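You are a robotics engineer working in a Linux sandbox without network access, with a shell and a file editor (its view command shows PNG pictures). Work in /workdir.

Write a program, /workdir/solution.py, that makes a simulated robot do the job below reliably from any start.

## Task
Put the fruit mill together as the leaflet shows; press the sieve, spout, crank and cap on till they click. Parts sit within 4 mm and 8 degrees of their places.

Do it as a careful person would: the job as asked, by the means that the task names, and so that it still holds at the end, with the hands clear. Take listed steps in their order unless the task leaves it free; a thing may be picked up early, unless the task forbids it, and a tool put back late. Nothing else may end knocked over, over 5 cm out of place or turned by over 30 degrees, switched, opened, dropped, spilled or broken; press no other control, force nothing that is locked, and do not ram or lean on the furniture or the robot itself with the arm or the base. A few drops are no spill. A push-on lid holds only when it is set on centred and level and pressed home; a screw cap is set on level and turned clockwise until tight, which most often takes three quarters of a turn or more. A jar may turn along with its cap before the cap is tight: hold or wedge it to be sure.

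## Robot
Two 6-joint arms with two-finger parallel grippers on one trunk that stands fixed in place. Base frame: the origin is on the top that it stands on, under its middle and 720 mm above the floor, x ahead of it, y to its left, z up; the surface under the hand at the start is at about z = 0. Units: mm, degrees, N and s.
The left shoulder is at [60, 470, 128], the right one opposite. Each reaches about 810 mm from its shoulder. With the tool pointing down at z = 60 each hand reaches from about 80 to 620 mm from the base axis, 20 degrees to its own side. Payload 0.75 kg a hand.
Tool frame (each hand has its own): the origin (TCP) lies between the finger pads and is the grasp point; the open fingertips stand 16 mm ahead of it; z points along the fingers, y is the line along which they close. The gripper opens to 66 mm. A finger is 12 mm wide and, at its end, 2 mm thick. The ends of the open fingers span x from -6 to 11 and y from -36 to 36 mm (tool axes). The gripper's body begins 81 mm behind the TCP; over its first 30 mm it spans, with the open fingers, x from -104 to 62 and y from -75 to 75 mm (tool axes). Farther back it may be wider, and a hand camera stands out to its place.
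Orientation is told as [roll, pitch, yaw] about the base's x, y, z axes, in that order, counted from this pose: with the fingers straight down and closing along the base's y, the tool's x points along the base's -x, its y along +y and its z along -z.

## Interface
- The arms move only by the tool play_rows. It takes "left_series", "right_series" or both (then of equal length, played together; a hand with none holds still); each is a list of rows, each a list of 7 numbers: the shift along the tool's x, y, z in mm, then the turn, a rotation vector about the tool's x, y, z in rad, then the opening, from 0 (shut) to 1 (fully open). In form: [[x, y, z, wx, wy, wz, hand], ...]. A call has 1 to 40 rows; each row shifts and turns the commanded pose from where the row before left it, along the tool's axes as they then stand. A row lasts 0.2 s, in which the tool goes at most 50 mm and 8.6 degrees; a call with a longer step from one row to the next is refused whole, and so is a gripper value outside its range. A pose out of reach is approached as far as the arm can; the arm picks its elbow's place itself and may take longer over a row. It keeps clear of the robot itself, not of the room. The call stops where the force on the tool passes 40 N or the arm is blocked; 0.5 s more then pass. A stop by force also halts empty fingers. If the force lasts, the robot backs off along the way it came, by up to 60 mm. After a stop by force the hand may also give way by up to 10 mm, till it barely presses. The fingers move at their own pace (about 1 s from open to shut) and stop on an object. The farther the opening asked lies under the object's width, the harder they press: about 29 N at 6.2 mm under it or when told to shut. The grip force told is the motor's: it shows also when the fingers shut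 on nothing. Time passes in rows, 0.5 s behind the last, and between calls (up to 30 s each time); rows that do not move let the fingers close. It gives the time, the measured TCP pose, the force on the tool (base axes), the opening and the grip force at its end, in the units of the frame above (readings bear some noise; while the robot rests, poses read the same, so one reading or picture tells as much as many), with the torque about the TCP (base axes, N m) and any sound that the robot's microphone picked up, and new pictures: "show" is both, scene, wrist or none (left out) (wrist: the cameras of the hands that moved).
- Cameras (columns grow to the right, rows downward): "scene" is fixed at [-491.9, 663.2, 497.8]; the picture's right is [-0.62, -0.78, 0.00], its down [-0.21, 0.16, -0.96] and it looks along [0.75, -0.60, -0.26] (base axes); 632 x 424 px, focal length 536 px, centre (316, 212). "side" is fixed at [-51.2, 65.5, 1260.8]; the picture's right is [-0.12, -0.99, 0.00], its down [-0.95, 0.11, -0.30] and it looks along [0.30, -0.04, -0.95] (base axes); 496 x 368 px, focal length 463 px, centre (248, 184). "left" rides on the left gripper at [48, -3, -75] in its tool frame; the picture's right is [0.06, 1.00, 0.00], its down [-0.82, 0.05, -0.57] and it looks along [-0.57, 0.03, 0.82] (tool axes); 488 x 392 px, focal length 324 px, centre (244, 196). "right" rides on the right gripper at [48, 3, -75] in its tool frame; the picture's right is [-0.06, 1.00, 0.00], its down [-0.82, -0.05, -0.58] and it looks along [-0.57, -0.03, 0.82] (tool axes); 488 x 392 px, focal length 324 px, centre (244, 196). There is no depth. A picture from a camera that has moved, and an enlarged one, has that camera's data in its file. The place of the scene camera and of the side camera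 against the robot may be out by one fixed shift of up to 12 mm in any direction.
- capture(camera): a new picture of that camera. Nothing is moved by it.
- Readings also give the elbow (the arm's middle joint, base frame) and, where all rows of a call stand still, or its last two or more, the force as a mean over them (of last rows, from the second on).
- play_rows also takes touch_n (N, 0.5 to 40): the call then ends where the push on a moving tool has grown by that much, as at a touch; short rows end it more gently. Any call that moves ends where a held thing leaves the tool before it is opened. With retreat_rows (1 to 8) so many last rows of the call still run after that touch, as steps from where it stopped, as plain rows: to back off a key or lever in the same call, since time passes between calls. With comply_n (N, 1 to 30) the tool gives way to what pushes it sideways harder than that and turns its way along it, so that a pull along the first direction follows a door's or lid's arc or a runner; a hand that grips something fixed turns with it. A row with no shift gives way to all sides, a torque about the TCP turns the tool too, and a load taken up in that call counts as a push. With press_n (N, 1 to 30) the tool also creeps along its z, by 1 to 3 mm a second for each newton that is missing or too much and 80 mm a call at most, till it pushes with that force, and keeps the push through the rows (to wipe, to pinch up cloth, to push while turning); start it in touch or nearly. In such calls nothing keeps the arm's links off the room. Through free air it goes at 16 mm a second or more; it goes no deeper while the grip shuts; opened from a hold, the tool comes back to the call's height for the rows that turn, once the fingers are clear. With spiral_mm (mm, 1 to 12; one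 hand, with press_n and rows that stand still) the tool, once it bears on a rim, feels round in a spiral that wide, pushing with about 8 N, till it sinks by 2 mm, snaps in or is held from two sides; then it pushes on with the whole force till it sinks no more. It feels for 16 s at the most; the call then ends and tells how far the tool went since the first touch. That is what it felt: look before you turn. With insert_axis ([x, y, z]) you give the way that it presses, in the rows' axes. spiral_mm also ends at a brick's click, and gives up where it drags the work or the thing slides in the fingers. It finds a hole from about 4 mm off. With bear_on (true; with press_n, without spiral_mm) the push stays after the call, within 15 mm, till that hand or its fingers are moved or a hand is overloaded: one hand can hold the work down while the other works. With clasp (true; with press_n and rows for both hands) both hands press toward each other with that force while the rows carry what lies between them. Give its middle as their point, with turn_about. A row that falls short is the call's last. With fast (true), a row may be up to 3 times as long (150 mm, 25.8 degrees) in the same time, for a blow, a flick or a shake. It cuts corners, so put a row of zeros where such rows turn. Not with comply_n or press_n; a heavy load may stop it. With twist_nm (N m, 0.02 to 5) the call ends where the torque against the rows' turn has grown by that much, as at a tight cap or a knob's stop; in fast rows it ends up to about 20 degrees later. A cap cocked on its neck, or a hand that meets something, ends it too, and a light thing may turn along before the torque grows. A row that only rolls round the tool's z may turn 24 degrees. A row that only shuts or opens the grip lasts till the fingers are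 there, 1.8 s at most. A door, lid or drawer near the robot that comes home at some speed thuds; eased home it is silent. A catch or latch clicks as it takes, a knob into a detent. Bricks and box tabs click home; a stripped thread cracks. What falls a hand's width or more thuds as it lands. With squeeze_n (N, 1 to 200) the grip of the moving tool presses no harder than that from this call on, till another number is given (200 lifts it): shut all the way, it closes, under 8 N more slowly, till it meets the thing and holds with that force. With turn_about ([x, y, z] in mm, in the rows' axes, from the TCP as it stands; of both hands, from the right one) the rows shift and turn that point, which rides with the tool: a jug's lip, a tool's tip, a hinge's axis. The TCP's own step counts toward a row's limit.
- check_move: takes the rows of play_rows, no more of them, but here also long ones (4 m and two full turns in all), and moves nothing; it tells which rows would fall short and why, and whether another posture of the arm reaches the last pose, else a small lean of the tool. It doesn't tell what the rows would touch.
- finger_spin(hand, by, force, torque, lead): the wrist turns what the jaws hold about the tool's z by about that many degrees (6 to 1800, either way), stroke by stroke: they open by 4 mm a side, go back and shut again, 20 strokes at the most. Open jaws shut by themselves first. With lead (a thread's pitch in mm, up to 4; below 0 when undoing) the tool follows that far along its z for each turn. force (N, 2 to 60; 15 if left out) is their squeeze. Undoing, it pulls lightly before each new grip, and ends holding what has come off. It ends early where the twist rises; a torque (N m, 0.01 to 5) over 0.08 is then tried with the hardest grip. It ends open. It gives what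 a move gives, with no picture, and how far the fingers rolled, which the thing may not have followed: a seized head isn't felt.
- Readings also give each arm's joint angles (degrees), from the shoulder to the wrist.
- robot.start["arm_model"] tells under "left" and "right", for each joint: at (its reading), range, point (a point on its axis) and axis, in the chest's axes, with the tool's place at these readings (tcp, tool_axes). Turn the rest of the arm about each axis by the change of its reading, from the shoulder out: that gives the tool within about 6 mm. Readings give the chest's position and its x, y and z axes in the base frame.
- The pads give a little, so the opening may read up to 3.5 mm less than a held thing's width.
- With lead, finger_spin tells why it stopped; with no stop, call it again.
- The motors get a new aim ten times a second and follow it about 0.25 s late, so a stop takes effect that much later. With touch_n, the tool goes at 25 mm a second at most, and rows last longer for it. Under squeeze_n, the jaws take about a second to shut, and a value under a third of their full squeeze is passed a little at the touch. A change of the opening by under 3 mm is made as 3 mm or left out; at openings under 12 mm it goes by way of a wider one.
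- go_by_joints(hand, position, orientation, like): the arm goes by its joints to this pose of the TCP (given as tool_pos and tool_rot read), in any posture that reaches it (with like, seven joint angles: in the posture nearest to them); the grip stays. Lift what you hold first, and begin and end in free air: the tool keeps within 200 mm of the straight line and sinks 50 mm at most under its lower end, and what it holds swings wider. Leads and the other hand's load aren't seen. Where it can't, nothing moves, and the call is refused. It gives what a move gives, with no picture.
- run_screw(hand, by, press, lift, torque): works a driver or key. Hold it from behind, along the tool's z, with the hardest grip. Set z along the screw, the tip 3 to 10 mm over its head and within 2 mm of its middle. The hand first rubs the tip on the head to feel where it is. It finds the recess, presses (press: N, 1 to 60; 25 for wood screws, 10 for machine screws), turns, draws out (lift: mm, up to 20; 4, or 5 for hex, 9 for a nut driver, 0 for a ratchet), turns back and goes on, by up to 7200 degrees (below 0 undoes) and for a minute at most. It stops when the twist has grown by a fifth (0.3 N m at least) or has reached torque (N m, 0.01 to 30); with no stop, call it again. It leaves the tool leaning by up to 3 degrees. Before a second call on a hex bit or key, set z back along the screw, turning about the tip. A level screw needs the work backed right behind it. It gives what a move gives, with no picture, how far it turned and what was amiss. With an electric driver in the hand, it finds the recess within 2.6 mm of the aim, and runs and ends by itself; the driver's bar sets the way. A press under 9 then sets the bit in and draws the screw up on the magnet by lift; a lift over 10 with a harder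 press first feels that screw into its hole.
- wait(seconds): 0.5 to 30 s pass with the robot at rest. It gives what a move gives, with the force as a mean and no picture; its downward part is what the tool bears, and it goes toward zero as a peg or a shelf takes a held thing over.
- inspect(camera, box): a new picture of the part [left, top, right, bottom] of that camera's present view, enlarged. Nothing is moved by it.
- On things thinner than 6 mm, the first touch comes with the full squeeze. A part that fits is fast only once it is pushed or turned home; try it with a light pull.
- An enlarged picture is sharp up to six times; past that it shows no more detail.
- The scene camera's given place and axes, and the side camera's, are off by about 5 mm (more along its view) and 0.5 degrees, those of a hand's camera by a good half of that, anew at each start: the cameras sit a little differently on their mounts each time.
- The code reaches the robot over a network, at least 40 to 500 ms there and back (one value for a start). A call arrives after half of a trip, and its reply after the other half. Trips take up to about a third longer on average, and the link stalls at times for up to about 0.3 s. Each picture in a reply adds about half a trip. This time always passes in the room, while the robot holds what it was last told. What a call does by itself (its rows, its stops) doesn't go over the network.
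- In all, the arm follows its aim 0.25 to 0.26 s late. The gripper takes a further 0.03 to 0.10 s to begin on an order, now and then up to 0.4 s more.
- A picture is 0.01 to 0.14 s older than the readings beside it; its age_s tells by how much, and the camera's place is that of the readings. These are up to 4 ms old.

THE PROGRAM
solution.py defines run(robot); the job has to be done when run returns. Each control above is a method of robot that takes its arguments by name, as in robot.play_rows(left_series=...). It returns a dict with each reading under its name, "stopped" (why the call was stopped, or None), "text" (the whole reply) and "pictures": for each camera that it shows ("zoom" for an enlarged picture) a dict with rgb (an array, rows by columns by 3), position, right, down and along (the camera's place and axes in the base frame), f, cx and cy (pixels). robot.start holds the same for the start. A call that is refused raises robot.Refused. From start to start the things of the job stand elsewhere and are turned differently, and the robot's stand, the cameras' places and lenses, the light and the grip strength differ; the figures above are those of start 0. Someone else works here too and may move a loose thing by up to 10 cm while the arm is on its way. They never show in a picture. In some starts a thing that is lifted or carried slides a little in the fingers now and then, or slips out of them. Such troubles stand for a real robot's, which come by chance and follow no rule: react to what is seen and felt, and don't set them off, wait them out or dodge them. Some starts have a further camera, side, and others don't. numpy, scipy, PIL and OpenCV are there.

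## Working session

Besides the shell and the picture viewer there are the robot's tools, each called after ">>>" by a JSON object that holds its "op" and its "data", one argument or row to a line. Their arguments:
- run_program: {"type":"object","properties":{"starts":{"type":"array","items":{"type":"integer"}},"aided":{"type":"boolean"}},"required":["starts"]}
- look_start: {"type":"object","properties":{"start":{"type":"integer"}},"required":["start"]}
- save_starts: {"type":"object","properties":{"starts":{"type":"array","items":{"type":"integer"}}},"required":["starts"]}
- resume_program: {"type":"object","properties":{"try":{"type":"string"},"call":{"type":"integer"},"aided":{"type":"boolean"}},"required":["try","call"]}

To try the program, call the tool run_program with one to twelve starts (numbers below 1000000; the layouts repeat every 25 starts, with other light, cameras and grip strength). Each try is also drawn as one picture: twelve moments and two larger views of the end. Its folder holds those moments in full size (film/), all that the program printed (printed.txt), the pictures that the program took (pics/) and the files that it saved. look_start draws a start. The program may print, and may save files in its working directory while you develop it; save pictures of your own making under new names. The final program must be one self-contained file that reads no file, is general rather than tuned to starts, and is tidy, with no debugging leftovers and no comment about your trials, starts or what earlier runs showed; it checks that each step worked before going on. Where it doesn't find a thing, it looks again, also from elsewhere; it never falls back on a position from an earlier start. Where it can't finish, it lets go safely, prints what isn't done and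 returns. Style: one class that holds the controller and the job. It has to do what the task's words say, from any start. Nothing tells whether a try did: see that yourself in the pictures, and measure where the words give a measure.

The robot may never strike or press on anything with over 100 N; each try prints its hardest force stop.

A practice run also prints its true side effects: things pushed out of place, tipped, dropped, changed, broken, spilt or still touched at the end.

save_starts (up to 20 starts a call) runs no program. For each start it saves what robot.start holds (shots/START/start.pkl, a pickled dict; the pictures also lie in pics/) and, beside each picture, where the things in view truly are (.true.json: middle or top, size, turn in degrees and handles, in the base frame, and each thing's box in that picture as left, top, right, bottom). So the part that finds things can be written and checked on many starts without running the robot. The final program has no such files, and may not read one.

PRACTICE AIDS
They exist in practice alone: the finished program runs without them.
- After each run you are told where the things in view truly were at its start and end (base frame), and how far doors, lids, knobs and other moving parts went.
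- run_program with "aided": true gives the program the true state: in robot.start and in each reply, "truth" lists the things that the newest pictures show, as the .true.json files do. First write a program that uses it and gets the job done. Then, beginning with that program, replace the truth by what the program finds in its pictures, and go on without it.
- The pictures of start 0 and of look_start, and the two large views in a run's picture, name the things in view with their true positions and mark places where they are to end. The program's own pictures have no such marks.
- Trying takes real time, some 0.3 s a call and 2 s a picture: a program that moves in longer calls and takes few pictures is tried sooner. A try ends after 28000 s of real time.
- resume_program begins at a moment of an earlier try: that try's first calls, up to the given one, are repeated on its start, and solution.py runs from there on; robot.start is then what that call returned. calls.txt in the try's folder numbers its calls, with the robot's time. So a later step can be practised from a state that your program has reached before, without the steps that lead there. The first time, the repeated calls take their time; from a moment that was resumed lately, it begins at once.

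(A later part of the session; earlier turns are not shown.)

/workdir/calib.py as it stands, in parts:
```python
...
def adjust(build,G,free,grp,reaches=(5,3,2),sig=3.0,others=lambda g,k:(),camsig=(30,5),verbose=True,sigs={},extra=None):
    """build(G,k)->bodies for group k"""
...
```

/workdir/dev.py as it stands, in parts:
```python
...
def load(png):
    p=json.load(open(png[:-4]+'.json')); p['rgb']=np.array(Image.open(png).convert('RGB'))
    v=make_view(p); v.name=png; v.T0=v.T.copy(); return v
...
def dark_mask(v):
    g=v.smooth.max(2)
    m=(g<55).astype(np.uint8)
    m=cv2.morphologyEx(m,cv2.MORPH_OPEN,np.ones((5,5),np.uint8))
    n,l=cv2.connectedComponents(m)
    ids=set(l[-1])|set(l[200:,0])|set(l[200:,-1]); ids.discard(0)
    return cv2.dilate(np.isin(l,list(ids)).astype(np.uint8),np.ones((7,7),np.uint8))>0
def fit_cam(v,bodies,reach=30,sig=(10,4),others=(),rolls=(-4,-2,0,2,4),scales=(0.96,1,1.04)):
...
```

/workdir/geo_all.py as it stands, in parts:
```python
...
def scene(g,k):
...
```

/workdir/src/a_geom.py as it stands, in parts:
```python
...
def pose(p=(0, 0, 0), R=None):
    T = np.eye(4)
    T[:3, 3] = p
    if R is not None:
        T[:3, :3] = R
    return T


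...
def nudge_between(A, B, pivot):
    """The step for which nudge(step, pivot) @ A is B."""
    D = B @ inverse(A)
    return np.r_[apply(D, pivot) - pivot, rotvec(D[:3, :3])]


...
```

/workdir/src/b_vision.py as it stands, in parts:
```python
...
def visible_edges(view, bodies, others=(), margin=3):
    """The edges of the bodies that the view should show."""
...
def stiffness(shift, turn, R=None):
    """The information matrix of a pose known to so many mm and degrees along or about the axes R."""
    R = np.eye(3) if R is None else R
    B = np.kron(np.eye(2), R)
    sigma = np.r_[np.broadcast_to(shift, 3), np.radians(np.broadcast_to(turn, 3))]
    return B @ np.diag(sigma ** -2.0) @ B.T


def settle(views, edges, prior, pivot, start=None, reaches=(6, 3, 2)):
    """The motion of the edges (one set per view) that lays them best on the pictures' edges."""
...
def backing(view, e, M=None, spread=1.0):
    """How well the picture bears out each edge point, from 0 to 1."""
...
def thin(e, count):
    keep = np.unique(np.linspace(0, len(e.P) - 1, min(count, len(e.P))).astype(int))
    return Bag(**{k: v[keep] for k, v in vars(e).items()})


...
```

```bash
cd /workdir && for f in dev.py calib.py geo_mill.py geo_rack.py geo_loose.py geo_all.py t7.py exp_base.py; do echo "#### $f"; cat $f; done
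```

```text
#### dev.py
import json,glob,os,pickle,sys
from PIL import Image
for _f in ['a_geom','b_vision']:
    exec(compile(open(f'/workdir/src/{_f}.py').read(),f'/workdir/src/{_f}.py','exec'))
np.set_printoptions(precision=2,suppress=True,linewidth=200)
def load(png):
    p=json.load(open(png[:-4]+'.json')); p['rgb']=np.array(Image.open(png).convert('RGB'))
    v=make_view(p); v.name=png; v.T0=v.T.copy(); return v
def overlay(view,edges,scale=2,box=None,flip=False,M=None):
    im=cv2.resize(view.rgb,None,fx=scale,fy=scale,interpolation=cv2.INTER_CUBIC)
    im=np.ascontiguousarray(im)
    for e in (edges if isinstance(edges,list) else [edges]):
        if not len(e.P): continue
        b=backing(view,e,M); uv,_=project(view,e.P if M is None else apply(M,e.P))
        for (u,v),s in zip((uv+0.5)*scale-0.5,b):
            cv2.circle(im,(int(round(u*8)),int(round(v*8))),8,(0,255,0) if s>0.25 else (255,0,255),-1,cv2.LINE_AA,3)
    if box is not None: im=im[int(box[1]*scale):int(box[3]*scale),int(box[0]*scale):int(box[2]*scale)]
    if flip: im=im[::-1,::-1]
    return im
def sheet(ims,cols=2,out='/workdir/pics/m.png',labels=None):
    w=max(i.shape[1] for i in ims); h=max(i.shape[0] for i in ims); rows=(len(ims)+cols-1)//cols
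    W=np.zeros((h*rows,w*cols,3),np.uint8)
    for k,i in enumerate(ims):
        i=np.ascontiguousarray(i)
        if labels: cv2.putText(i,str(labels[k]),(3,14),cv2.FONT_HERSHEY_SIMPLEX,0.5,(255,255,0),1,cv2.LINE_AA)
        W[(k//cols)*h:(k//cols)*h+i.shape[0],(k%cols)*w:(k%cols)*w+i.shape[1]]=i
    Image.fromarray(W).save(out)
def dark_mask(v):
    g=v.smooth.max(2)
    m=(g<55).astype(np.uint8)
    m=cv2.morphologyEx(m,cv2.MORPH_OPEN,np.ones((5,5),np.uint8))
    n,l=cv2.connectedComponents(m)
    ids=set(l[-1])|set(l[200:,0])|set(l[200:,-1]); ids.discard(0)
    return cv2.dilate(np.isin(l,list(ids)).astype(np.uint8),np.ones((7,7),np.uint8))>0
def fit_cam(v,bodies,reach=30,sig=(10,4),others=(),rolls=(-4,-2,0,2,4),scales=(0.96,1,1.04)):
    T0=v.T.copy()
    e=visible_edges(v,bodies,others)
    if len(e.P)<30: return 0,e
    eye=T0[:3,3]; prior=stiffness(*sig); best=None
    for A,B in (slide_over(v,e,reach,rolls,scales) if reach else [(np.eye(4),np.eye(4))]):
        M,_=settle([v],[thin(e,400)],prior,eye,A@B,(8,5,3) if reach else (4,2))
        s=backing(v,e,M,1.5)@e.W
        if best is None or s>best[0]: best=(s,M)
    v.T=inverse(best[1])@T0
    e=visible_edges(v,bodies,others)
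    M,H=settle([v],[e],stiffness(*sig),v.T[:3,3],None,(3,2)); v.T=inverse(M)@v.T
    e=visible_edges(v,bodies,others)
    return backing(v,e)@e.W/e.W.sum(),e
#### calib.py
exec(open('/workdir/dev.py').read())
def groups(folder,cam,lo=0,hi=999,zoom=True):
    """list of lists of views that share one camera pose"""
    out=[]
    fs=sorted(glob.glob(folder+'/pics/*.png'))
    for f in fs:
        n=int(os.path.basename(f)[:3])
        if not lo<=n<=hi: continue
        if f.endswith(f'_{cam}.png'):
            v=load(f); v.mask=dark_mask(v) if cam in('left','right') else None; out.append([v])
        elif f.endswith('_zoom.png') and out and zoom:
            j=json.load(open(f[:-4]+'.json'))
            if np.abs(np.array(j['position'])-out[-1][0].T0[:3,3]).max()<1.0:
                v=load(f); b=out[-1][0]
                if b.mask is not None:
                    k=b.f/v.f
                    A=np.array([[k,0,b.centre[0]-k*v.centre[0]],[0,k,b.centre[1]-k*v.centre[1]]])
                    v.mask=cv2.warpAffine(b.mask.astype(np.uint8),A,tuple(int(x) for x in v.size),flags=cv2.WARP_INVERSE_MAP|cv2.INTER_NEAREST)>0
                out[-1].append(v)
    return out
def adjust(build,G,free,grp,reaches=(5,3,2),sig=3.0,others=lambda g,k:(),camsig=(30,5),verbose=True,sigs={},extra=None):
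    """build(G,k)->bodies for group k"""
    G=dict(G); G0=dict(G); n=len(free)
    for reach in reaches:
        data=[]
        cache={}
        def B(G,k,key):
            kk=(key,getattr(grp[k][0],'scene',0))
            if kk not in cache: cache[kk]=build(G,k)
            return cache[kk]
        for k,vs in enumerate(grp):
            bodies=B(G,k,None); eye=vs[0].T[:3,3]
            base=all_edges(bodies,eye)[0]
            dP=[]
            for p in free:
                g=dict(G); g[p]+=1e-4
                q=all_edges(B(g,k,p),eye)[0]
                d=(q-base)/1e-4 if q.shape==base.shape else 0*base
                d[np.abs(d).max(1)>500]=0
                dP.append(d.astype(np.float32))
            for v in vs:
                v.T=vs[0].T.copy()
                e=visible_edges(v,bodies,others(G,k))
                if len(e.P)<5: continue
                uv,nn,gain=in_plane(v,e.P,e.D)
                off,mer=edge_marks(v,uv,nn,reach*(1.5 if v.f>500 else 1))
                J=np.c_[np.array([dots(d[e.index],gain) for d in dP]).reshape(n,len(gain)).T,gain,cross(e.P-eye,gain)]
                data.append((k,J,off,mer,e.W,1.5 if v.f>500 else 1))
        x=np.zeros(n+6*len(grp))
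        for spread in (0.7*reach,0.5*reach,0.4*reach,0.4*reach):
            H=np.zeros((len(x),)*2); b=np.zeros(len(x)); tot=cnt=0
            for k,J,off,mer,W,z in data:
                ix=np.r_[np.arange(n),n+6*k+np.arange(6)]
                miss,tr=weigh(off-(J@x[ix])[:,None],mer,spread*z)
                Jw=J.T*(tr*W)/z**2
                H[np.ix_(ix,ix)]+=Jw@J; b[ix]+=Jw@miss; tot+=tr@W; cnt+=W.sum()
            for i,p in enumerate(free):
                s=sigs.get(p,sig); H[i,i]+=s**-2; b[i]-=(G[p]+x[i]-G0[p])*s**-2
            for k in range(len(grp)): H[n+6*k:n+6*k+6,n+6*k:n+6*k+6]+=stiffness(*camsig)
            x+=np.linalg.solve(H,b)
        for i,p in enumerate(free): G[p]+=x[i]
        for k,vs in enumerate(grp):
            T=inverse(nudge(x[n+6*k:n+6*k+6],vs[0].T[:3,3]))@vs[0].T
            for v in vs: v.T=T.copy()
        if verbose: print('reach',reach,'support',round(tot/cnt,3),'max step',np.abs(x[:n]).max() if n else 0)
    sd=np.sqrt(np.diag(np.linalg.inv(H)))[:n]
    if verbose: print(', '.join(f'{p}={G[p]:.2f}'+(f'(±{s:.1f})' if s>0.15 else '') for p,s in zip(free,sd)))
    return G
#### geo_mill.py
G=dict(bx0=-46,bx1=204,bw=55,bh=8,px=32,py=38,ph=12,sx=24,sy=30,sr=3.5,sh=13.5,cr0=23,cr1=13,cz1=38,
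 ring1=87,r1o=34.5,r1i=31.5,ring2=158,r2o=26,r2i=23,rh=11,az=105,br=23,b0=-25,b1=-20,hole=5.5,f0=27,f1=31,fr=28,sp=23,m=48,mi=17,mc=18.2,ix=3,ir=19.2,ii=15.2,ic=16.2,iz=150)
def mill(g):
    g=Bag(**g)
    AX=pose((0,0,g.az),about(EY,90))
    s=[block((g.bx0,g.bx1),(-g.bw,g.bw),(0,g.bh),fillet=1.0),
       block((-g.px,g.px),(-g.py,g.py),(g.bh-3,g.ph),fillet=0.8,spacing=3.1),
       lathe([(40,g.ph),(g.cr0,g.ph),(g.cr1,g.cz1,0),(g.cr1,g.az-18)]),
       lathe([(g.hole,g.b0),(g.br,g.b0),(g.br,g.f0,0.5),(g.fr,g.f0),(g.fr,g.f1),(g.sp,g.f1,0.5),(g.sp,g.m),(g.mc,g.m),(g.mi,g.m-(g.mc-g.mi)),(g.mi,g.b1,0),(g.hole,g.b1,0),(g.hole,g.b0)],AX),
       lathe([(g.ir,g.az+12),(g.ir,g.iz),(g.ic,g.iz),(g.ii,g.iz-(g.ic-g.ii)),(g.ii,g.az+24)],pose((g.ix,0,0)))]
    for x,ro,ri in((g.ring1,g.r1o,g.r1i),(g.ring2,g.r2o,g.r2i)):
        s.append(lathe([(ro+1,g.bh),(ro,g.bh,0.5),(ro,g.rh),(ri,g.rh),(ri,g.bh,0.5),(ri-1,g.bh)],pose((x,0,0))))
    for a in(-1,1):
        for b in(-1,1): s.append(lathe([(g.sr,g.ph),(g.sr,g.sh,0.5),(0,g.sh)],pose((a*g.sx,b*g.sy,0))))
    return s
#### geo_rack.py
GR=dict(kx=105,ky=152.5,kh=8,
 # auger
 a_x=-47,a_y=-127.5,a_z=40,a_s=-48,a_sr=5,a_dr=16,a_d=4,a_c0=12,a_k=72,a_c1=4,a_t=140,a_ph=0,a_pitch=12,a_h0=13.5,a_h1=4,a_b=2.5,a_hk=72,
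 # sieve
 v_x=-95,v_y=-47.5,v_z=40,v_r=27,v_l=14,v_i=23.5,v_d=11,v_ii=17.5,v_c0=21.5,v_c1=13.5,v_f0=72,v_f1=75,v_fr=15.5,v_n=12,v_t=88,v_h=5,
 # spout
 p_x=32,p_y=-47.5,p_z=40,p_r=15.5,p_k=20,p_t=36,p_tr=11.5,p_ti=9,p_i=12.5,
 # seal
 s_x=-78,s_y=42.5,s_z=40,s_r=27,s_i=23.3,s_l=6,
 c_x=-26,c_y=27.5,c_z=40,c_r=11.5,c_i=5.5,c_l=12,
 q_x=-38.6,q_y=107.5,q_z=40,q_r=10.5,q_i=5.5,q_l=18,q_c=2,
 k_x=71.3,k_y=112.3,k_z=40,k_r=10.5,k_i=5.5,k_l=14,k_b0=0,k_b1=5,k_bw=6,k_bl=71,k_hx=65,k_hr=10,k_h0=-48,k_h1=0,k_hc=2,
)
LIE=np.array([[0,0,1],[-1,0,0],[0,-1,0.]])
def parts(g):
    g=Bag(**g); P={}
    z=np.linspace(g.a_d+1,g.a_t-6,260); a=2*np.pi*(z-g.a_ph)/g.a_pitch
    r=np.interp(z,[g.a_hk,g.a_t],[g.a_h0,g.a_h1])
    P['auger']=[lathe([(0,g.a_s),(g.a_sr-1,g.a_s,0),(g.a_sr,g.a_s+1),(g.a_sr,0),(g.a_dr,0),(g.a_dr,g.a_d),(g.a_c0,g.a_d,0),(g.a_c0,g.a_k,0),(g.a_c1,g.a_t),(0,g.a_t)]),
        cord(np.c_[r*np.cos(a),r*np.sin(a),z],g.a_b,0.6)]
    P['sieve']=[lathe([(g.v_i,0),(g.v_r,0),(g.v_r,g.v_l),(g.v_c0,g.v_l,0.5),(g.v_c1,g.v_f0,0.5),(g.v_fr,g.v_f0),(g.v_fr,g.v_f1),(g.v_n,g.v_f1,0.5),(g.v_n,g.v_t),(g.v_h,g.v_t),(g.v_h,g.v_f1,0),(g.v_ii,g.v_d),(g.v_i,g.v_d,0.5),(g.v_i,0)])]
    P['spout']=[lathe([(g.p_i,0),(g.p_r,0),(g.p_r,g.p_k,0.4),(g.p_tr,g.p_t),(g.p_ti,g.p_t),(g.p_i,g.p_k,0),(g.p_i,0)])]
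    P['seal']=[lathe([(g.s_i,0),(g.s_r,0),(g.s_r,g.s_l),(g.s_i,g.s_l),(g.s_i,0)])]
    P['collar']=[lathe([(g.c_i,0),(g.c_r,0),(g.c_r,g.c_l),(g.c_i,g.c_l),(g.c_i,0)])]
    P['cap']=[lathe([(0,0),(g.q_r-g.q_c,0,0.6),(g.q_r,g.q_c,0.6),(g.q_r,g.q_l),(g.q_i,g.q_l),(g.q_i,5,0),(0,5)])]
    P['crank']=[lathe([(g.k_i,0),(g.k_r,0),(g.k_r,g.k_l),(g.k_i,g.k_l),(g.k_i,0)]),
        block((8,g.k_bl),(-g.k_bw,g.k_bw),(g.k_b0,g.k_b1),fillet=0.5,spacing=2.7),
        lathe([(0,g.k_h0),(g.k_hr-g.k_hc,g.k_h0,0.6),(g.k_hr,g.k_h0+g.k_hc,0.6),(g.k_hr,g.k_h1-g.k_hc,0.6),(g.k_hr-g.k_hc,g.k_h1,0.6),(0,g.k_h1)],pose((g.k_hx,0,0)))]
    at={n:pose([getattr(g,c+'_'+x) for x in 'xyz'],LIE) for n,c in zip(['auger','sieve','spout','seal','collar','cap','crank'],'avpscqk')}
    P['rack']=[block((-g.kx,g.kx),(-g.ky,g.ky),(0,g.kh),fillet=1.0,spacing=5.3)]; at['rack']=np.eye(4)
    return P,at
def rack_bodies(g,T):
    P,at=parts(g); return [(P[n],T@at[n]) for n in P]
#### geo_loose.py
GL=dict(b_r0=30,b_r1=38,b_z1=22,b_r=42,b_h=48,b_i=39.5,b_i1=35.5,b_i0=28,b_f=3,
 u_r0=22.5,u_r=26,u_h=52,u_i=24,u_i0=20.5,u_f=3,
 h_r0=15.5,h_z0=16,h_r1=21,h_z1=20,h_r=46,h_z2=60,h_h=74,h_i=43,h_iz=60,h_i1=18,h_iz1=22,h_i0=13,
 w_r0=12,w_z0=20,w_r1=17.5,w_z1=24,w_r2=15,w_z2=26,w_s=8,w_z3=80,w_r=13,w_z4=83,w_z5=95,w_h=98,w_t=10,
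 o_x=45,o_y=80,o_1=40,o_2=-40,o_1o=22,o_1i=17,o_2o=18,o_2i=13,o_h=22)
def loose(g):
    g=Bag(**g); P={}
    P['bowl']=[lathe([(0,0),(g.b_r0,0,0.5),(g.b_r1,g.b_z1,0),(g.b_r,g.b_h),(g.b_i,g.b_h),(g.b_i1,g.b_z1,0),(g.b_i0,g.b_f,0.5),(0,g.b_f)])]
    P['cup']=[lathe([(0,0),(g.u_r0,0,0.5),(g.u_r,g.u_h),(g.u_i,g.u_h),(g.u_i0,g.u_f,0.5),(0,g.u_f)])]
    P['hopper']=[lathe([(g.h_i0,0),(g.h_r0,0),(g.h_r0,g.h_z0,0.5),(g.h_r1,g.h_z0),(g.h_r1,g.h_z1,0.3),(g.h_r,g.h_z2,0.5),(g.h_r,g.h_h),(g.h_i,g.h_h),(g.h_i,g.h_iz,0.4),(g.h_i1,g.h_iz1,0.3),(g.h_i0,g.h_iz1),(g.h_i0,0)])]
    P['pusher']=[lathe([(0,0),(g.w_r0,0),(g.w_r0,g.w_z0,0.3),(g.w_r1,g.w_z0),(g.w_r1,g.w_z1,0.5),(g.w_r2,g.w_z2,0.5),(g.w_s,g.w_z2,0.3),(g.w_s,g.w_z3,0.3),(g.w_r,g.w_z4,0.5),(g.w_r,g.w_z5,0.5),(g.w_t,g.w_h,0.5),(0,g.w_h)])]
    P['holder']=[block((-g.o_x,g.o_x),(-g.o_y,g.o_y),(0,8),fillet=1.0)]+[lathe([(ro+1,8),(ro,8,0.5),(ro,g.o_h),(ri,g.o_h),(ri,8,0.5),(ri-1,8)],pose((0,y,0))) for y,ro,ri in((g.o_1,g.o_1o,g.o_1i),(g.o_2,g.o_2o,g.o_2i))]
    return P
#### geo_all.py
exec(open('geo_rack.py').read()); exec(open('geo_mill.py').read()); exec(open('geo_loose.py').read())
CR=dict(a1=(-40,-30,-127.5,14,30),a2=(12,22,-127.5,14,30),v1=(-93,-83,-47.5,20,20),v2=(-18,-9,-47.5,12,33),p=(34,52,-47.5,14,31),c=(-25,-15,27.5,12,34),q=(-34,-24,107.5,11,34),k1=(73,83,112.3,11,34),k2=(28,66,47.3,11,34),s=(-80,-70,42.5,18,17))
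def cradles(g):
    return [block((g[f'cr_{n}_0'],g[f'cr_{n}_1']),(g[f'cr_{n}_2']-g[f'cr_{n}_3'],g[f'cr_{n}_2']+g[f'cr_{n}_3']),(5,g[f'cr_{n}_4']),weight=0.5,spacing=3.3) for n in CR]
_loose=loose
def loose(g):
    P=_loose(g); g=Bag(**g)
    P['bowl']=[lathe([(0,0),(g.b_r0,0,0.5),(g.b_r2,g.b_z2,0),(g.b_r1,g.b_z1,0),(g.b_r,g.b_h),(g.b_i,g.b_h),(g.b_r1-2.5,g.b_z1,0),(g.b_i0,g.b_z2,0),(g.b_i0,g.b_f,0.5),(0,g.b_f)])]
    return P
def scene(g,k):
    if k==2: return [(mill(g),pose((354,-180,0),about(EZ,-91)))]
    Tr=pose((355.57,1.61,0),about(EZ,-94.3))
    P,at=parts(g); P['rack']+=cradles(g)
    B=[(P[n],Tr@at[n]) for n in P]
    B.append((mill(g),pose((g['mx'],g['my'],0),about(EZ,g['myaw']))))
    L=loose(g)
    for n in('bowl','cup','hopper','pusher'): B.append((L[n],pose((g[n+'x'],g[n+'y'],0))))
    B.append((L['holder'],pose((g['holderx'],g['holdery'],0),about(EZ,-90))))
    return B
#### t7.py
exec(open('calib.py').read()); exec(open('geo_all.py').read())
G,cams=pickle.load(open('rack_cal.pkl','rb')); GM,mcams=pickle.load(open('mill_cal.pkl','rb'))
GM.update(r2o=28.5,r2i=25,ring2=168,ii=15.8,b1=-23.2,bx1=204)
G.update(GM); G.update(GL); G.update(a_ph=11.3,a_b=3,b_r2=31,b_z2=10,b_r1=40,b_z1=32,mx=350,my=-185,myaw=-90,bowlx=256,bowly=-447,cupx=472,cupy=-374,hopperx=206,hoppery=-304,pusherx=490,pushery=-277,holderx=425,holdery=-505)
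for n,v in CR.items():
    for i in range(5): G[f'cr_{n}_{i}']=v[i]
B=scene(G,4)
grp=[]
for cam in ('right','left'):
    for vs in groups('runs/007_start4',cam,1,400):
        v=vs[0]
        s,e=fit_cam(v,B,30,rolls=(-3,0,3))
        d=nudge_between(v.T0,v.T,v.T0[:3,3])
        if int(v.name.split('/')[-1][:3])<125 or int(v.name.split('/')[-1][:3])>325: print(v.name[-13:],round(s,2),len(e.P),d[:3],np.degrees(d[3:]))
        if s>0.18 and len(e.P)>400:
            grp.append([v]+[z for z in vs[1:] if np.abs(z.T0-v.T0).max()<0.25])
for vs in grp: vs[0].scene=4
for vs,T in zip(groups('runs/006_start2','right',0,47,False),mcams): vs[0].T=T; vs[0].scene=2; grp.append(vs)
pickle.dump((G,[[(v.name,vs[0].T,vs[0].scene) for v in vs] for vs in grp]),open('all_cal.pkl','wb'))
ims=[overlay(vs[-1],visible_edges(Bag(**{**vars(vs[-1]),'T':vs[0].T}),B),1) for vs in grp[:0]]
for vs in grp:
    for v in vs: v.T=vs[0].T
sheet([overlay(vs[-1],visible_edges(vs[-1],B),1.3) for vs in grp if os.path.basename(vs[0].name)[:3] in('003','009','039','047','068','074','168','264','302')],3)
#### exp_base.py
import numpy as np, cv2, pickle, time, os
from scipy.spatial.transform import Rotation as Rot
R0=np.diag([-1.,1,-1])
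np.set_printoptions(precision=2,suppress=True,linewidth=200)
def pose(r,h):
    return np.array(r[h+'_tool_pos'],float), Rot.from_euler('xyz',r[h+'_tool_rot'],degrees=True).as_matrix()@R0
def ori(yaw,tilt=0,roll=0):
    return Rot.from_euler('z',yaw,degrees=True).as_matrix()@Rot.from_euler('y',-tilt,degrees=True).as_matrix()@Rot.from_euler('x',roll,degrees=True).as_matrix()@R0
class X:
    def __init__(s,robot):
        s.robot=robot; s.r=robot.start; s.cmd={h:pose(s.r,h) for h in('left','right')}; s.g={'left':1.,'right':1.}; s.log=[]
    def rows(s,h,p,R,step=30,astep=7,n=None):
        p0,Rc=s.cmd[h]
        d=np.array(p)-p0; w=Rot.from_matrix(Rc.T@R).as_rotvec()
        n=n or int(max(np.linalg.norm(d)/step,np.degrees(np.linalg.norm(w))/astep))+1
        rows=[]
        for i in range(n):
            rows.append([float(x) for x in list(Rc.T@d/n)+list(w/n)+[s.g[h]]]); Rc=Rc@Rot.from_rotvec(w/n).as_matrix()
        s.cmd[h]=(np.array(p,float),R)
        return rows
    def play(s,h,rows,show='none',tag='',**k):
        s.r=s.robot.play_rows(**{h+'_series':rows},show=show,**k)
        s.note(h,tag)
    def note(s,h,tag=''):
        pm,Rm=pose(s.r,h); p,R=s.cmd[h]
        print(tag,'t',s.r['time'],'cmd',p,'err',pm-p,'rot',np.degrees(Rot.from_matrix(Rm@R.T).as_rotvec()),'F',s.r[h+'_ft_force'],s.r['stopped'] or '')
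        s.log.append(dict(tag=tag,h=h,cmd=s.cmd[h],r={k:v for k,v in s.r.items()}))
    def go(s,h,p,R=None,show='none',tag='',step=30,n=None,**k):
        R=s.cmd[h][1] if R is None else R
        s.play(h,s.rows(h,p,R,step,n=n),show,tag,**k)
    def save(s): pickle.dump(s.log,open('log.pkl','wb'))
```

```bash
cd /workdir && cat > t8.py <<'EOF'
exec(open('calib.py').read()); exec(open('geo_all.py').read())
def loadall(f):
    G,L=pickle.load(open(f,'rb')); grp=[]
    for vs in L:
        g=[]
        for name,T,sc in vs:
            v=load(name); v.T=T.copy(); v.scene=sc
            if not g: v.mask=dark_mask(v)
            else:
                b=g[0]; k=b.f/v.f
                A=np.array([[k,0,b.centre[0]-k*v.centre[0]],[0,k,b.centre[1]-k*v.centre[1]]])
                v.mask=cv2.warpAffine(b.mask.astype(np.uint8),A,tuple(int(x) for x in v.size),flags=cv2.WARP_INVERSE_MAP|cv2.INTER_NEAREST)>0
            v.maps={}; g.append(v)
        grp.append(g)
    return G,grp
def saveall(f,G,grp): pickle.dump((G,[[(v.name,vs[0].T,vs[0].scene) for v in vs] for vs in grp]),open(f,'wb'))
if __name__=='__main__':
    G,grp=loadall('all_cal.pkl')
    print(len(grp),sum(map(len,grp)))
    for vs in grp:
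        v=vs[0]; B=scene(G,v.scene); e=visible_edges(v,B); b=backing(v,e)
        print(v.name[-20:],len(vs),v.scene,' '.join(f'{k}:{(e.owner==k).sum()}/{b[e.owner==k].mean():.2f}' for k in range(len(B)) if (e.owner==k).sum()>60))
EOF
time python3 t8.py | cut -c1-170; cat shots/4/pics/000_side.true.json | head -c 2500
```

```text
77 109
4/pics/003_right.png 2 4 8:359/0.12 9:337/0.44 10:225/0.28 11:182/0.19 12:299/0.29 13:533/0.32
4/pics/009_right.png 1 4 0:268/0.24 1:213/0.22 2:177/0.24 4:92/0.35 6:83/0.15 7:414/0.33 8:1184/0.18 9:335/0.28 10:225/0.22 11:428/0.22 12:282/0.23
4/pics/015_right.png 2 4 8:365/0.05 9:312/0.49 11:293/0.12 13:346/0.26
4/pics/020_right.png 1 4 8:502/0.21 10:240/0.30 12:180/0.11 13:340/0.11
4/pics/026_right.png 1 4 3:104/0.42 5:101/0.43 6:198/0.31 7:174/0.34 8:310/0.05 10:224/0.33 12:330/0.32 13:337/0.22
4/pics/033_right.png 2 4 8:642/0.25 10:150/0.32 12:309/0.11 13:272/0.14
4/pics/039_right.png 2 4 5:102/0.40 6:150/0.25 7:146/0.40 8:612/0.14 10:246/0.21 12:314/0.31
4/pics/047_right.png 2 4 0:279/0.26 1:341/0.32 2:171/0.20 3:204/0.29 4:112/0.28 6:80/0.16 7:399/0.29 8:1168/0.20 9:291/0.26 11:512/0.23
4/pics/053_right.png 1 4 8:1006/0.13 9:180/0.26 11:510/0.31 13:126/0.13
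4/pics/068_right.png 2 4 8:1016/0.10 9:287/0.36 10:225/0.20 11:229/0.35 12:317/0.16 13:89/0.18
4/pics/074_right.png 1 4 0:101/0.09 2:132/0.07 6:218/0.11 7:214/0.10 8:1340/0.24 9:183/0.14 10:143/0.18 11:101/0.09 12:70/0.04
4/pics/080_right.png 1 4 0:375/0.20 1:294/0.11 2:142/0.42 4:103/0.32 5:115/0.35 6:298/0.25 7:391/0.29 8:896/0.07 10:99/0.09 11:291/0.26 12:130/0.19
4/pics/084_right.png 1 4 0:64/0.02 1:281/0.11 2:163/0.11 3:217/0.36 4:107/0.27 5:114/0.14 6:300/0.13 7:394/0.17 8:1114/0.31 12:143/0.02
4/pics/089_right.png 1 4 0:297/0.26 1:362/0.36 2:164/0.34 3:218/0.41 4:111/0.36 5:101/0.36 6:291/0.24 7:399/0.24 8:905/0.08 11:92/0.37 12:269/0.25
4/pics/094_right.png 1 4 0:166/0.17 1:350/0.31 2:167/0.17 3:205/0.33 4:117/0.28 6:65/0.18 7:224/0.23 8:1188/0.19 11:106/0.15 12:246/0.05
4/pics/104_right.png 2 4 1:96/0.11 5:101/0.14 6:149/0.16 7:154/0.24 8:572/0.31
4/pics/109_right.png 2 4 5:116/0.48 6:287/0.25 7:183/0.31 8:137/0.05
4/pics/115_right.png 2 4 1:80/0.39 3:210/0.48 4:107/0.49 5:111/0.54 6:283/0.25 7:284/0.40 8:166/0.02
4/pics/127_right.png 1 4 1:342/0.34 2:137/0.35 7:92/0.21
4/pics/132_right.png 2 4 1:327/0.38 3:202/0.39 4:118/0.41 5:96/0.49 6:127/0.20 7:206/0.20
4/pics/138_right.png 2 4 0:236/0.29 1:351/0.38 2:160/0.46 3:219/0.47 4:107/0.46 6:253/0.17 7:348/0.28 8:114/0.03
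4/pics/143_right.png 2 4 0:278/0.27 1:232/0.37 2:116/0.47 7:101/0.28
4/pics/151_right.png 2 4 0:347/0.26 1:352/0.25 2:141/0.49 7:203/0.39
4/pics/157_right.png 2 4 0:129/0.23 1:348/0.42 2:132/0.37 3:82/0.49 7:111/0.16
4/pics/162_right.png 1 4 0:142/0.29 1:354/0.38 2:141/0.49 3:216/0.41 4:75/0.37 7:230/0.22
4/pics/168_right.png 2 4 0:200/0.25 1:334/0.31 2:125/0.35 3:210/0.40 4:86/0.32 5:101/0.41 7:236/0.33
4/pics/174_right.png 2 4 1:259/0.32 2:132/0.40 3:193/0.39 4:117/0.43 6:250/0.26 7:197/0.16
4/pics/180_right.png 1 4 1:101/0.26 2:111/0.50 3:217/0.43 4:103/0.45 5:108/0.48 6:178/0.18 7:269/0.25
4/pics/185_right.png 2 4 1:296/0.31 2:96/0.46 3:217/0.43 4:101/0.35 5:109/0.39 6:61/0.36 7:202/0.31
4/pics/192_right.png 1 4 3:219/0.46 5:101/0.44 6:193/0.30 7:159/0.22
4/pics/198_right.png 1 4 3:81/0.49 4:65/0.40 5:105/0.53 6:234/0.27 7:150/0.28
4/pics/205_right.png 2 4 1:239/0.34 3:220/0.41 4:112/0.44 5:77/0.38 7:164/0.22
4/pics/211_right.png 1 4 1:201/0.38 3:217/0.42 4:107/0.43 6:66/0.43 7:148/0.28
t4/pics/225_left.png 1 4 1:131/0.41 2:149/0.36 3:220/0.51 4:83/0.42 5:109/0.46 6:287/0.31 7:336/0.29 8:985/0.14 9:210/0.42 10:179/0.33 11:359/0.18 12:316/0.23 13:260/0.25
t4/pics/230_left.png 2 4 1:203/0.38 3:217/0.47 4:106/0.42 5:75/0.47 6:262/0.36 7:280/0.37 10:66/0.43 12:317/0.27
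t4/pics/236_left.png 2 4 1:276/0.41 2:102/0.36 3:175/0.46 4:107/0.37 5:91/0.47 6:168/0.32 7:255/0.35
t4/pics/241_left.png 2 4 0:154/0.33 1:393/0.46 2:137/0.43 3:92/0.25 4:113/0.37 6:246/0.24 7:306/0.24 8:889/0.08 9:204/0.43 10:207/0.34 11:384/0.17 12:305/0.26 13:174/0.30
t4/pics/247_left.png 2 4 0:157/0.25 1:396/0.39 2:163/0.33 3:202/0.42 4:101/0.34 5:92/0.35 6:264/0.32 7:400/0.27 8:447/0.05 10:90/0.29 12:315/0.26
t4/pics/252_left.png 2 4 0:316/0.28 1:281/0.41 2:117/0.30 3:155/0.51 4:96/0.30 5:80/0.32 6:281/0.32 7:373/0.33 8:170/0.02
t4/pics/257_left.png 2 4 0:293/0.24 1:324/0.12 2:170/0.10 6:121/0.02 7:193/0.09 8:1096/0.35 9:148/0.17 10:184/0.07 11:430/0.20 13:279/0.12
t4/pics/264_left.png 2 4 0:303/0.24 1:138/0.35 2:163/0.45 3:172/0.48 4:86/0.38 6:213/0.31 7:368/0.31 8:604/0.07
t4/pics/269_left.png 2 4 0:199/0.22 1:169/0.40 2:171/0.36 4:107/0.39 7:126/0.17 8:1056/0.11 9:210/0.41 10:213/0.31 11:411/0.19 12:298/0.17 13:187/0.23
t4/pics/285_left.png 2 4 1:77/0.02 3:82/0.04 4:110/0.06 5:104/0.13 6:292/0.27 7:217/0.23 8:1131/0.23 9:95/0.06 10:163/0.34 11:95/0.01 12:317/0.18 13:270/0.11
t4/pics/291_left.png 1 4 2:93/0.47 4:99/0.43 5:72/0.19 6:290/0.39 7:164/0.26 8:129/0.02 10:124/0.42 12:317/0.28
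t4/pics/302_left.png 1 4 1:271/0.39 3:164/0.45 4:102/0.37 5:93/0.42 6:260/0.37 7:269/0.27 8:126/0.05 10:165/0.32 12:314/0.26
t4/pics/308_left.png 2 4 1:227/0.31 2:90/0.47 3:140/0.33 4:95/0.37 5:76/0.53 6:301/0.33 7:210/0.29 8:100/0.05 12:149/0.01
t4/pics/313_left.png 1 4 3:149/0.22 5:109/0.19 6:292/0.26 7:271/0.25 8:1095/0.29 9:92/0.05 10:132/0.38 11:108/0.08 12:315/0.15 13:218/0.11
t4/pics/318_left.png 2 4 3:217/0.51 4:62/0.43 5:96/0.49 6:121/0.47 7:181/0.36 12:105/0.37
t4/pics/324_left.png 2 4 3:156/0.45 4:102/0.39 5:84/0.53 6:127/0.28 7:172/0.34
t4/pics/331_left.png 2 4 6:204/0.15 7:64/0.04 8:915/0.13 9:311/0.42 10:226/0.28 11:273/0.22 12:251/0.01 13:227/0.35
t4/pics/336_left.png 2 4 6:197/0.06 7:61/0.09 8:1023/0.17 9:261/0.52 10:218/0.48 11:146/0.26 12:287/0.08 13:151/0.34
t4/pics/342_left.png 1 4 6:225/0.15 7:76/0.30 8:1339/0.24 11:180/0.05 12:318/0.08 13:296/0.18
t4/pics/347_left.png 1 4 8:1212/0.40 11:478/0.05 12:218/0.06 13:262/0.11
t4/pics/352_left.png 1 4 0:332/0.22 1:271/0.22 2:175/0.39 3:136/0.17 4:94/0.05 6:305/0.25 7:321/0.38 8:1323/0.08 9:77/0.02 10:176/0.22 12:325/0.27 13:507/0.25
t4/pics/356_left.png 1 4 0:308/0.28 1:285/0.22 2:175/0.35 3:187/0.43 4:107/0.30 5:98/0.39 6:288/0.27 7:276/0.32 8:938/0.07 9:309/0.39 10:226/0.25 11:473/0.26 12:320/0.27 
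t4/pics/361_left.png 1 4 0:232/0.28 1:403/0.35 2:171/0.33 3:216/0.53 4:108/0.33 6:283/0.33 7:378/0.34 8:1270/0.09 9:255/0.39 10:224/0.38 11:264/0.27 12:332/0.22 13:186/0.
2/pics/000_right.png 1 2 0:1204/0.39
2/pics/001_right.png 1 2 0:1040/0.42
2/pics/003_right.png 1 2 0:812/0.46
2/pics/006_right.png 1 2 0:1211/0.33
2/pics/008_right.png 1 2 0:1438/0.36
2/pics/011_right.png 1 2 0:1474/0.35
2/pics/013_right.png 1 2 0:997/0.44
2/pics/016_right.png 1 2 0:1020/0.40
2/pics/018_right.png 1 2 0:900/0.31
2/pics/020_right.png 1 2 0:1004/0.47
2/pics/023_right.png 1 2 0:1133/0.43
2/pics/025_right.png 1 2 0:1124/0.42
2/pics/028_right.png 1 2 0:1052/0.44
2/pics/030_right.png 1 2 0:1063/0.44
2/pics/033_right.png 1 2 0:1281/0.44
2/pics/035_right.png 1 2 0:952/0.44
2/pics/038_right.png 1 2 0:858/0.50
2/pics/040_right.png 1 2 0:1285/0.45
2/pics/042_right.png 1 2 0:1070/0.43
2/pics/045_right.png 1 2 0:785/0.42
2/pics/047_right.png 1 2 0:883/0.27
{"time_s": 0.0, "things": [{"name": "pulp bowl", "centre": [256.0, -447.0, 24.0], "size": [84.0, 82.0, 48.0], "yaw": 40.0, "tilt": 0, "foot_top_z": [0.0, 48.0], "box": [295, 117, 326, 149]}, {"name": "peel cup", "centre": [472.0, -374.0, 26.0], "size": [52.0, 51.0, 52.0], "yaw": -40.0, "tilt": 0, "foot_top_z": [0.0, 52.0], "box": [233, 75, 252, 99]}, {"name": "auger", "centre": [228.0, 12.0, 40.0], "size": [32.0, 32.0, 188.0], "yaw": -100.0, "tilt": 90, "foot_top_z": [24.0, 56.0], "box": [138, 218, 204, 258]}, {"name": "mill seal", "centre": [404.0, 73.0, 40.0], "size": [54.0, 54.0, 6.0], "yaw": -17.0, "tilt": 90, "foot_top_z": [13.0, 67.0], "box": [109, 186, 123, 205]}, {"name": "brass collar", "centre": [385.0, 19.0, 40.0], "size": [23.0, 23.0, 12.0], "yaw": -129.0, "tilt": 90, "foot_top_z": [28.0, 52.0], "box": [133, 185, 142, 195]}, {"name": "hopper",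 "centre": [206.0, -304.0, 37.0], "size": [92.0, 92.0, 74.0], "yaw": -111.0, "tilt": 0, "foot_top_z": [0.0, 74.0], "box": [260, 156, 297, 193]}, {"name": "pusher", "centre": [490.0, -277.0, 49.0], "size": [35.0, 35.0, 98.0], "yaw": 127.0, "tilt": 0, "foot_top_z": [0.0, 98.0], "box": [203, 86, 217, 109]}, {"name": "cone sieve", "centre": [312.0, 56.0, 40.0], "size": [54.0, 54.0, 88.0], "yaw": 84.0, "tilt": 90, "foot_top_z": [13.0, 67.0], "box": [119, 208, 157, 238]}, {"name": "peel spout", "centre": [304.0, -45.0, 40.0], "size": [31.0, 31.0, 36.0], "yaw": 84.0, "tilt": 90, "foot_top_z": [25.0, 55.0], "box": [165, 194, 183, 210]}, {"name": "crank", "centre": [431.0, -59.0, 41.0], "size": [86.0, 21.0, 62.0], "yaw": -4.0, "tilt": 90, "foot_top_z": [29.0, 52.0], "box": [147, 141, 167, 179]}, {"name": "crank cap", "centre": [465.0, 23.0, 40.0], "size": [21.0, 21.0, 18.0], "yaw": 89.0, "tilt": 90, "foot_top_z": [29.0, 51.0], "box": [116, 161, 126, 171]}, {"name": "leaflet", "centre": [634.0, 502.0, 133.0], "size": [420.0, 193.0, 265.0], "yaw": -90.0, "tilt": 0, "foot_top_z": [0.0, 265.0], "box": [0, 159, 25, 218]}, {"name": "press handle", "centre": [415.0, 312.0, 17.0], "size": [104.0, 25.0, 18.0], "yaw": -90.0, "tilt": 0, "foot_top_z": [8.0, 26.0], "box": [19, 231, 56, 257]}, {"name": "hopper holder", "centre": [425.0, -505.0, 11.0], "size": [90.0, 160.0, 22.0], "yaw": -90.0, "tilt": 0, "foot_top_z": [0.0, 22.0], "box": [264, 58, 319, 110]}, {"name": "drain disc", "centre": [330.0, 322.0, 13.0], "size": [59.0, 59.0, 10.0], "yaw": -90.0, "tilt": 0, "foot_top_z": [8.0, 18.0], "box": [38, 262, 63, 286]}, {"name": 
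real	0m5.978s
user	0m6.166s
sys	0m0.612s
```

```bash
cd /workdir && cat > t9.py <<'EOF'
import sys; src=open('t8.py').read().split("if __name__")[0]; exec(src)
G,grp=loadall('all_cal.pkl')
B=scene(G,4)
res=[]
for vs in grp:
    v=vs[0]
    if v.scene!=4: continue
    e=visible_edges(v,B); b=backing(v,e)
    if (e.owner==8).sum()<800 or b[e.owner!=8].mean()<0.24: continue
    e=visible_edges(v,[B[8]],B[:8]+B[9:])
    best=None
    piv=vec(350,-185,0)
    for dx in(-8,-4,0,4,8):
      for dy in (-8,-4,0,4,8):
        M,_=settle([v],[thin(e,300)],stiffness((20,20,0.3),(0.1,0.1,5)),piv,pose((dx,dy,0)),(6,3))
        s=backing(v,e,M).mean()
        if best is None or s>best[0]: best=(s,M)
    d=nudge_between(np.eye(4),best[1],piv)
    print(v.name[-13:],round(best[0],2),d[:3],np.degrees(d[3:]))
EOF
time python3 t9.py
```

```text
009_right.png 0.29 [ 3.08  4.1  -0.03] [0.01 0.   0.25]
047_right.png 0.26 [ 1.98  4.61 -0.  ] [ 0.   -0.   -0.89]
053_right.png 0.24 [ 0.48  5.31 -0.04] [ 0.01  0.01 -0.12]
068_right.png 0.23 [ 0.75  8.11 -0.02] [0.01 0.01 0.45]
080_right.png 0.33 [ 4.42  6.36 -0.01] [ 0.01 -0.    0.01]
089_right.png 0.27 [ 4.92  6.14 -0.1 ] [ 0.04 -0.    0.03]
/225_left.png 0.34 [ 5.57  5.57 -0.05] [ 0.03  0.01 -0.06]
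/241_left.png 0.32 [ 5.84  6.2  -0.08] [0.02 0.01 0.06]
/269_left.png 0.34 [5.11 6.98 0.02] [0.02 0.01 0.18]
/336_left.png 0.37 [-0.05 10.31  0.  ] [-0.01 -0.02  1.29]
/352_left.png 0.37 [ 5.69  6.91 -0.06] [0.   0.02 0.32]
/356_left.png 0.41 [ 5.38  6.54 -0.08] [-0.01  0.02  0.08]
/361_left.png 0.38 [ 5.98  6.22 -0.06] [0.02 0.01 0.51]
real	0m5.315s
user	0m5.540s
sys	0m0.488s
```

```bash
cd /workdir && cat > t10.py <<'EOF'
import sys; src=open('t8.py').read().split("if __name__")[0]; exec(src)
G,grp=loadall('all_cal.pkl')
G.update(mx=355,my=-179)
B=scene(G,4)
keep=[]
for vs in grp:
    v=vs[0]
    if v.scene==4:
        T=v.T.copy(); s1,e=fit_cam(v,B,0); T1=v.T.copy()
        v.T=v.T0.copy(); s2,e=fit_cam(v,B,30,rolls=(-3,0,3))
        if s1>s2: v.T=T1
        if max(s1,s2)<0.2: print('drop',v.name,s1,s2); continue
    keep.append(vs)
grp=keep
place=['mx','my','myaw','bowlx','bowly','cupx','cupy','hopperx','hoppery','pusherx','pushery','holderx','holdery']
G=adjust(scene,G,place,grp,(5,3),sig=2,sigs={p:0.3 for p in place[3:]})
free=place+'bx1 ring2 r2o r2i ii ic ir iz'.split()+[k for k in G if k[:2] in('b_','u_','h_','w_','o_')]
G=adjust(scene,G,free,grp,(8,6,5,3),sig=2,sigs={p:0.3 for p in place[3:]})
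saveall('all_cal2.pkl',G,grp)
EOF
time python3 t10.py
```

```text
reach 5 support 0.389 max step 2.4906411690068944
reach 3 support 0.331 max step 0.2525778366369802
mx=355.63, my=-178.27, myaw=-89.98, bowlx=256.17, bowly=-447.98, cupx=473.48, cupy=-374.96, hopperx=206.36, hoppery=-304.65, pusherx=491.67, pushery=-278.32, holderx=425.99, holdery=-507.73
reach 8 support 0.466 max step 5.603839297597861
reach 6 support 0.445 max step 2.6918496066114432
reach 5 support 0.428 max step 3.501900823871776
reach 3 support 0.365 max step 2.485104916589938
mx=355.76, my=-178.42, myaw=-89.90, bowlx=255.99, bowly=-449.26, cupx=474.18, cupy=-375.50, hopperx=205.78, hoppery=-305.58, pusherx=491.88, pushery=-278.76, holderx=426.60, holdery=-507.98, bx1=203.66, ring2=166.46, r2o=27.58, r2i=24.15, ii=16.61, ic=16.74, ir=21.11, iz=153.71, b_r0=27.87(±0.2), b_r1=40.93(±0.2), b_z1=30.66(±0.7), b_r=42.23, b_h=49.06, b_i=38.97, b_i1=35.50(±2.0), b_i0=27.25, b_f=4.77(±0.3), u_r0=20.83, u_r=26.10, u_h=51.85, u_i=22.75, u_i0=19.51(±0.8), u_f=3.05(±1.4), h_r0=14.93, h_z0=20.96(±0.2), h_r1=20.65(±0.3), h_z1=21.35(±0.3), h_r=47.49, h_z2=59.16, h_h=75.49, h_i=43.84, h_iz=59.52(±0.2), h_i1=12.39(±0.2), h_iz1=24.81(±0.4), h_i0=12.56(±0.2), w_r0=10.38, w_z0=20.32, w_r1=17.38, w_z1=24.00(±2.0), w_r2=15.43(±0.6), w_z2=25.83(±0.2), w_s=7.25, w_z3=79.62(±0.3), w_r=12.36, w_z4=83.45(±0.2), w_z5=95.05, w_h=98.40, w_t=9.40, o_x=45.10, o_y=80.21, o_1=37.41, o_2=-39.14(±0.2), o_1o=19.65, o_1i=18.47, o_2o=15.99(±0.2), o_2i=5.48(±0.2), o_h=20.04, b_r2=32.12(±0.8), b_z2=9.78(±1.8)
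real	3m19.144s
user	3m26.362s
sys	0m1.491s
```

```bash
cd /workdir && python3 -c "
import pickle,json
s=pickle.load(open('shots/4/start.pkl','rb'))
print([k for k in s]); print(json.dumps(s['arm_model'])); print(s['text'])
L=pickle.load(open('runs/007_start4/log.pkl','rb')); print(len(L)); print(L[3]['r'].keys())
"; head -30 runs/007_start4/calls.txt | cut -c1-200; cat runs/007_start4/pics/003_right.json
```

```text
['stopped', 'text', 'time', 'left_tool_pos', 'left_tool_rot', 'left_ft_force', 'left_torque', 'left_finger_gap', 'left_gripper_force', 'left_joint angles', 'left_elbow', 'right_tool_pos', 'right_tool_rot', 'right_ft_force', 'right_torque', 'right_finger_gap', 'right_gripper_force', 'right_joint angles', 'right_elbow', 'chest position', 'chest axes', 'pictures', 'arm_model']
{"left": {"at": [-0.15, -3.25, 0.0, 84.3, 0.11, 99.53, -0.3], "range": [[-175.0, 175.0], [-104.0, 70.0], [0.0, 0.0], [2.0, 178.0], [-175.0, 175.0], [-105.0, 126.0], [-175.0, 175.0]], "point": [[60.0, 470.0, -48.0], [60.0, 470.0, 0.0], [60.0, 470.0, 0.0], [102.4, 470.1, 302.9], [300.0, 470.6, 334.1], [398.8, 470.9, 349.6], [397.7, 470.7, 244.9]], "axis": [[0.0, 0.0, -1.0], [-0.0026, 1.0, 0.0], [0.0, 0.0, 0.0], [-0.0026, 1.0, 0.0], [-0.9878, -0.0026, -0.1556], [-0.0023, 1.0, -0.0019], [0.01, 0.002, 0.9999]], "slides": [false, false, false, false, false, false, false], "tcp": [396.8, 470.5, 149.9], "tool_axes": [[-1.0, 0.0022, 0.0092], [0.0022, 1.0, -0.002], [-0.0092, -0.002, -1.0]]}, "right": {"at": [14.25, -10.57, 0.0, 91.2, 0.02, 99.96, 14.14], "range": [[-175.0, 175.0], [-104.0, 70.0], [0.0, 0.0], [2.0, 178.0], [-175.0, 175.0], [-105.0, 126.0], [-175.0, 175.0]], "point": [[60.0, -470.0, -48.0], [60.0, -470.0, 0.0], [60.0, -470.0, 0.0], [63.4, -469.1, 305.9], [254.6, -420.6, 338.5], [350.3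, -396.3, 354.7], [349.2, -396.5, 250.0]], "axis": [[0.0, 0.0, 1.0], [-0.2461, 0.9692, 0.0], [0.0, 0.0, 0.0], [-0.2461, 0.9692, 0.0], [0.9563, 0.2428, 0.1629], [-0.2462, 0.9692, 0.0003], [-0.0099, -0.0022, -0.9999]], "slides": [false, false, false, false, false, false, false], "tcp": [348.4, -396.7, 155.0], "tool_axes": [[-1.0, -0.0012, 0.0091], [-0.0012, 1.0, -0.0021], [-0.0091, -0.0022, -1.0]]}}
time: 0.0
left_tool_pos: [396.7, 470.4, 277.9]
left_tool_rot: [-0.1, 0.5, -0.1]
left_ft_force: [-1.3, -0.1, -0.8]
left_torque: [0.02, -0.03, 0.04]
left_finger_gap: 66.0
left_gripper_force: 0.2
left_joint angles: [-0.1, -3.3, 0.0, 84.3, 0.1, 99.5, -0.3]
left_elbow: [102.0, 469.9, 431.2]
right_tool_pos: [348.4, -396.8, 283.0]
right_tool_rot: [-0.1, 0.5, 0.1]
right_ft_force: [0.8, 0.6, -0.7]
right_torque: [0.01, 0.03, 0.01]
right_finger_gap: 66.0
right_gripper_force: 0.1
right_joint angles: [14.2, -10.6, 0.0, 91.2, 0.0, 100.0, 14.1]
right_elbow: [63.0, -469.0, 433.9]
chest position: [-0.1, 0.0, 128.0]
chest axes: [[1.0, 0.0, 0.0], [0.0, 1.0, 0.0], [0.0, 0.0, 1.0]]
67
dict_keys(['stopped', 'text', 'time', 'left_tool_pos', 'left_tool_rot', 'left_ft_force', 'left_mean force', 'left_torque', 'left_finger_gap', 'left_gripper_force', 'left_joint angles', 'left_elbow', 'right_tool_pos', 'right_tool_rot', 'right_ft_force', 'right_mean force', 'right_torque', 'right_finger_gap', 'right_gripper_force', 'right_joint angles', 'right_elbow', 'chest position', 'chest axes', 'truth', 'pictures'])
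1 0.1 s check_move
2 3.1 s play_rows
3 3.2 s capture
4 4.3 s wait
5 4.5 s inspect
6 4.6 s check_move
7 7.8 s play_rows
8 7.9 s capture
9 9.1 s wait
10 9.2 s inspect
11 9.3 s check_move
12 12.9 s play_rows
13 13.0 s capture
14 14.2 s wait
15 14.3 s inspect
16 14.4 s check_move
17 16.9 s play_rows
18 16.9 s capture
19 18.1 s wait
20 18.2 s inspect
21 18.4 s check_move
22 21.6 s play_rows
23 21.7 s capture
24 22.8 s wait
25 22.9 s inspect
26 23.1 s check_move
27 23.2 s check_move
28 26.4 s play_rows
29 26.5 s capture
30 27.6 s wait
{"position": [94.8, -446.5, 263.5], "right": [0.0584, 0.9983, 0.0019], "down": [0.8131, -0.0487, 0.58], "along": [0.5791, -0.0323, -0.8146], "f": 323.9, "cx": 244.0, "cy": 196.0, "age_s": 0.025}
```

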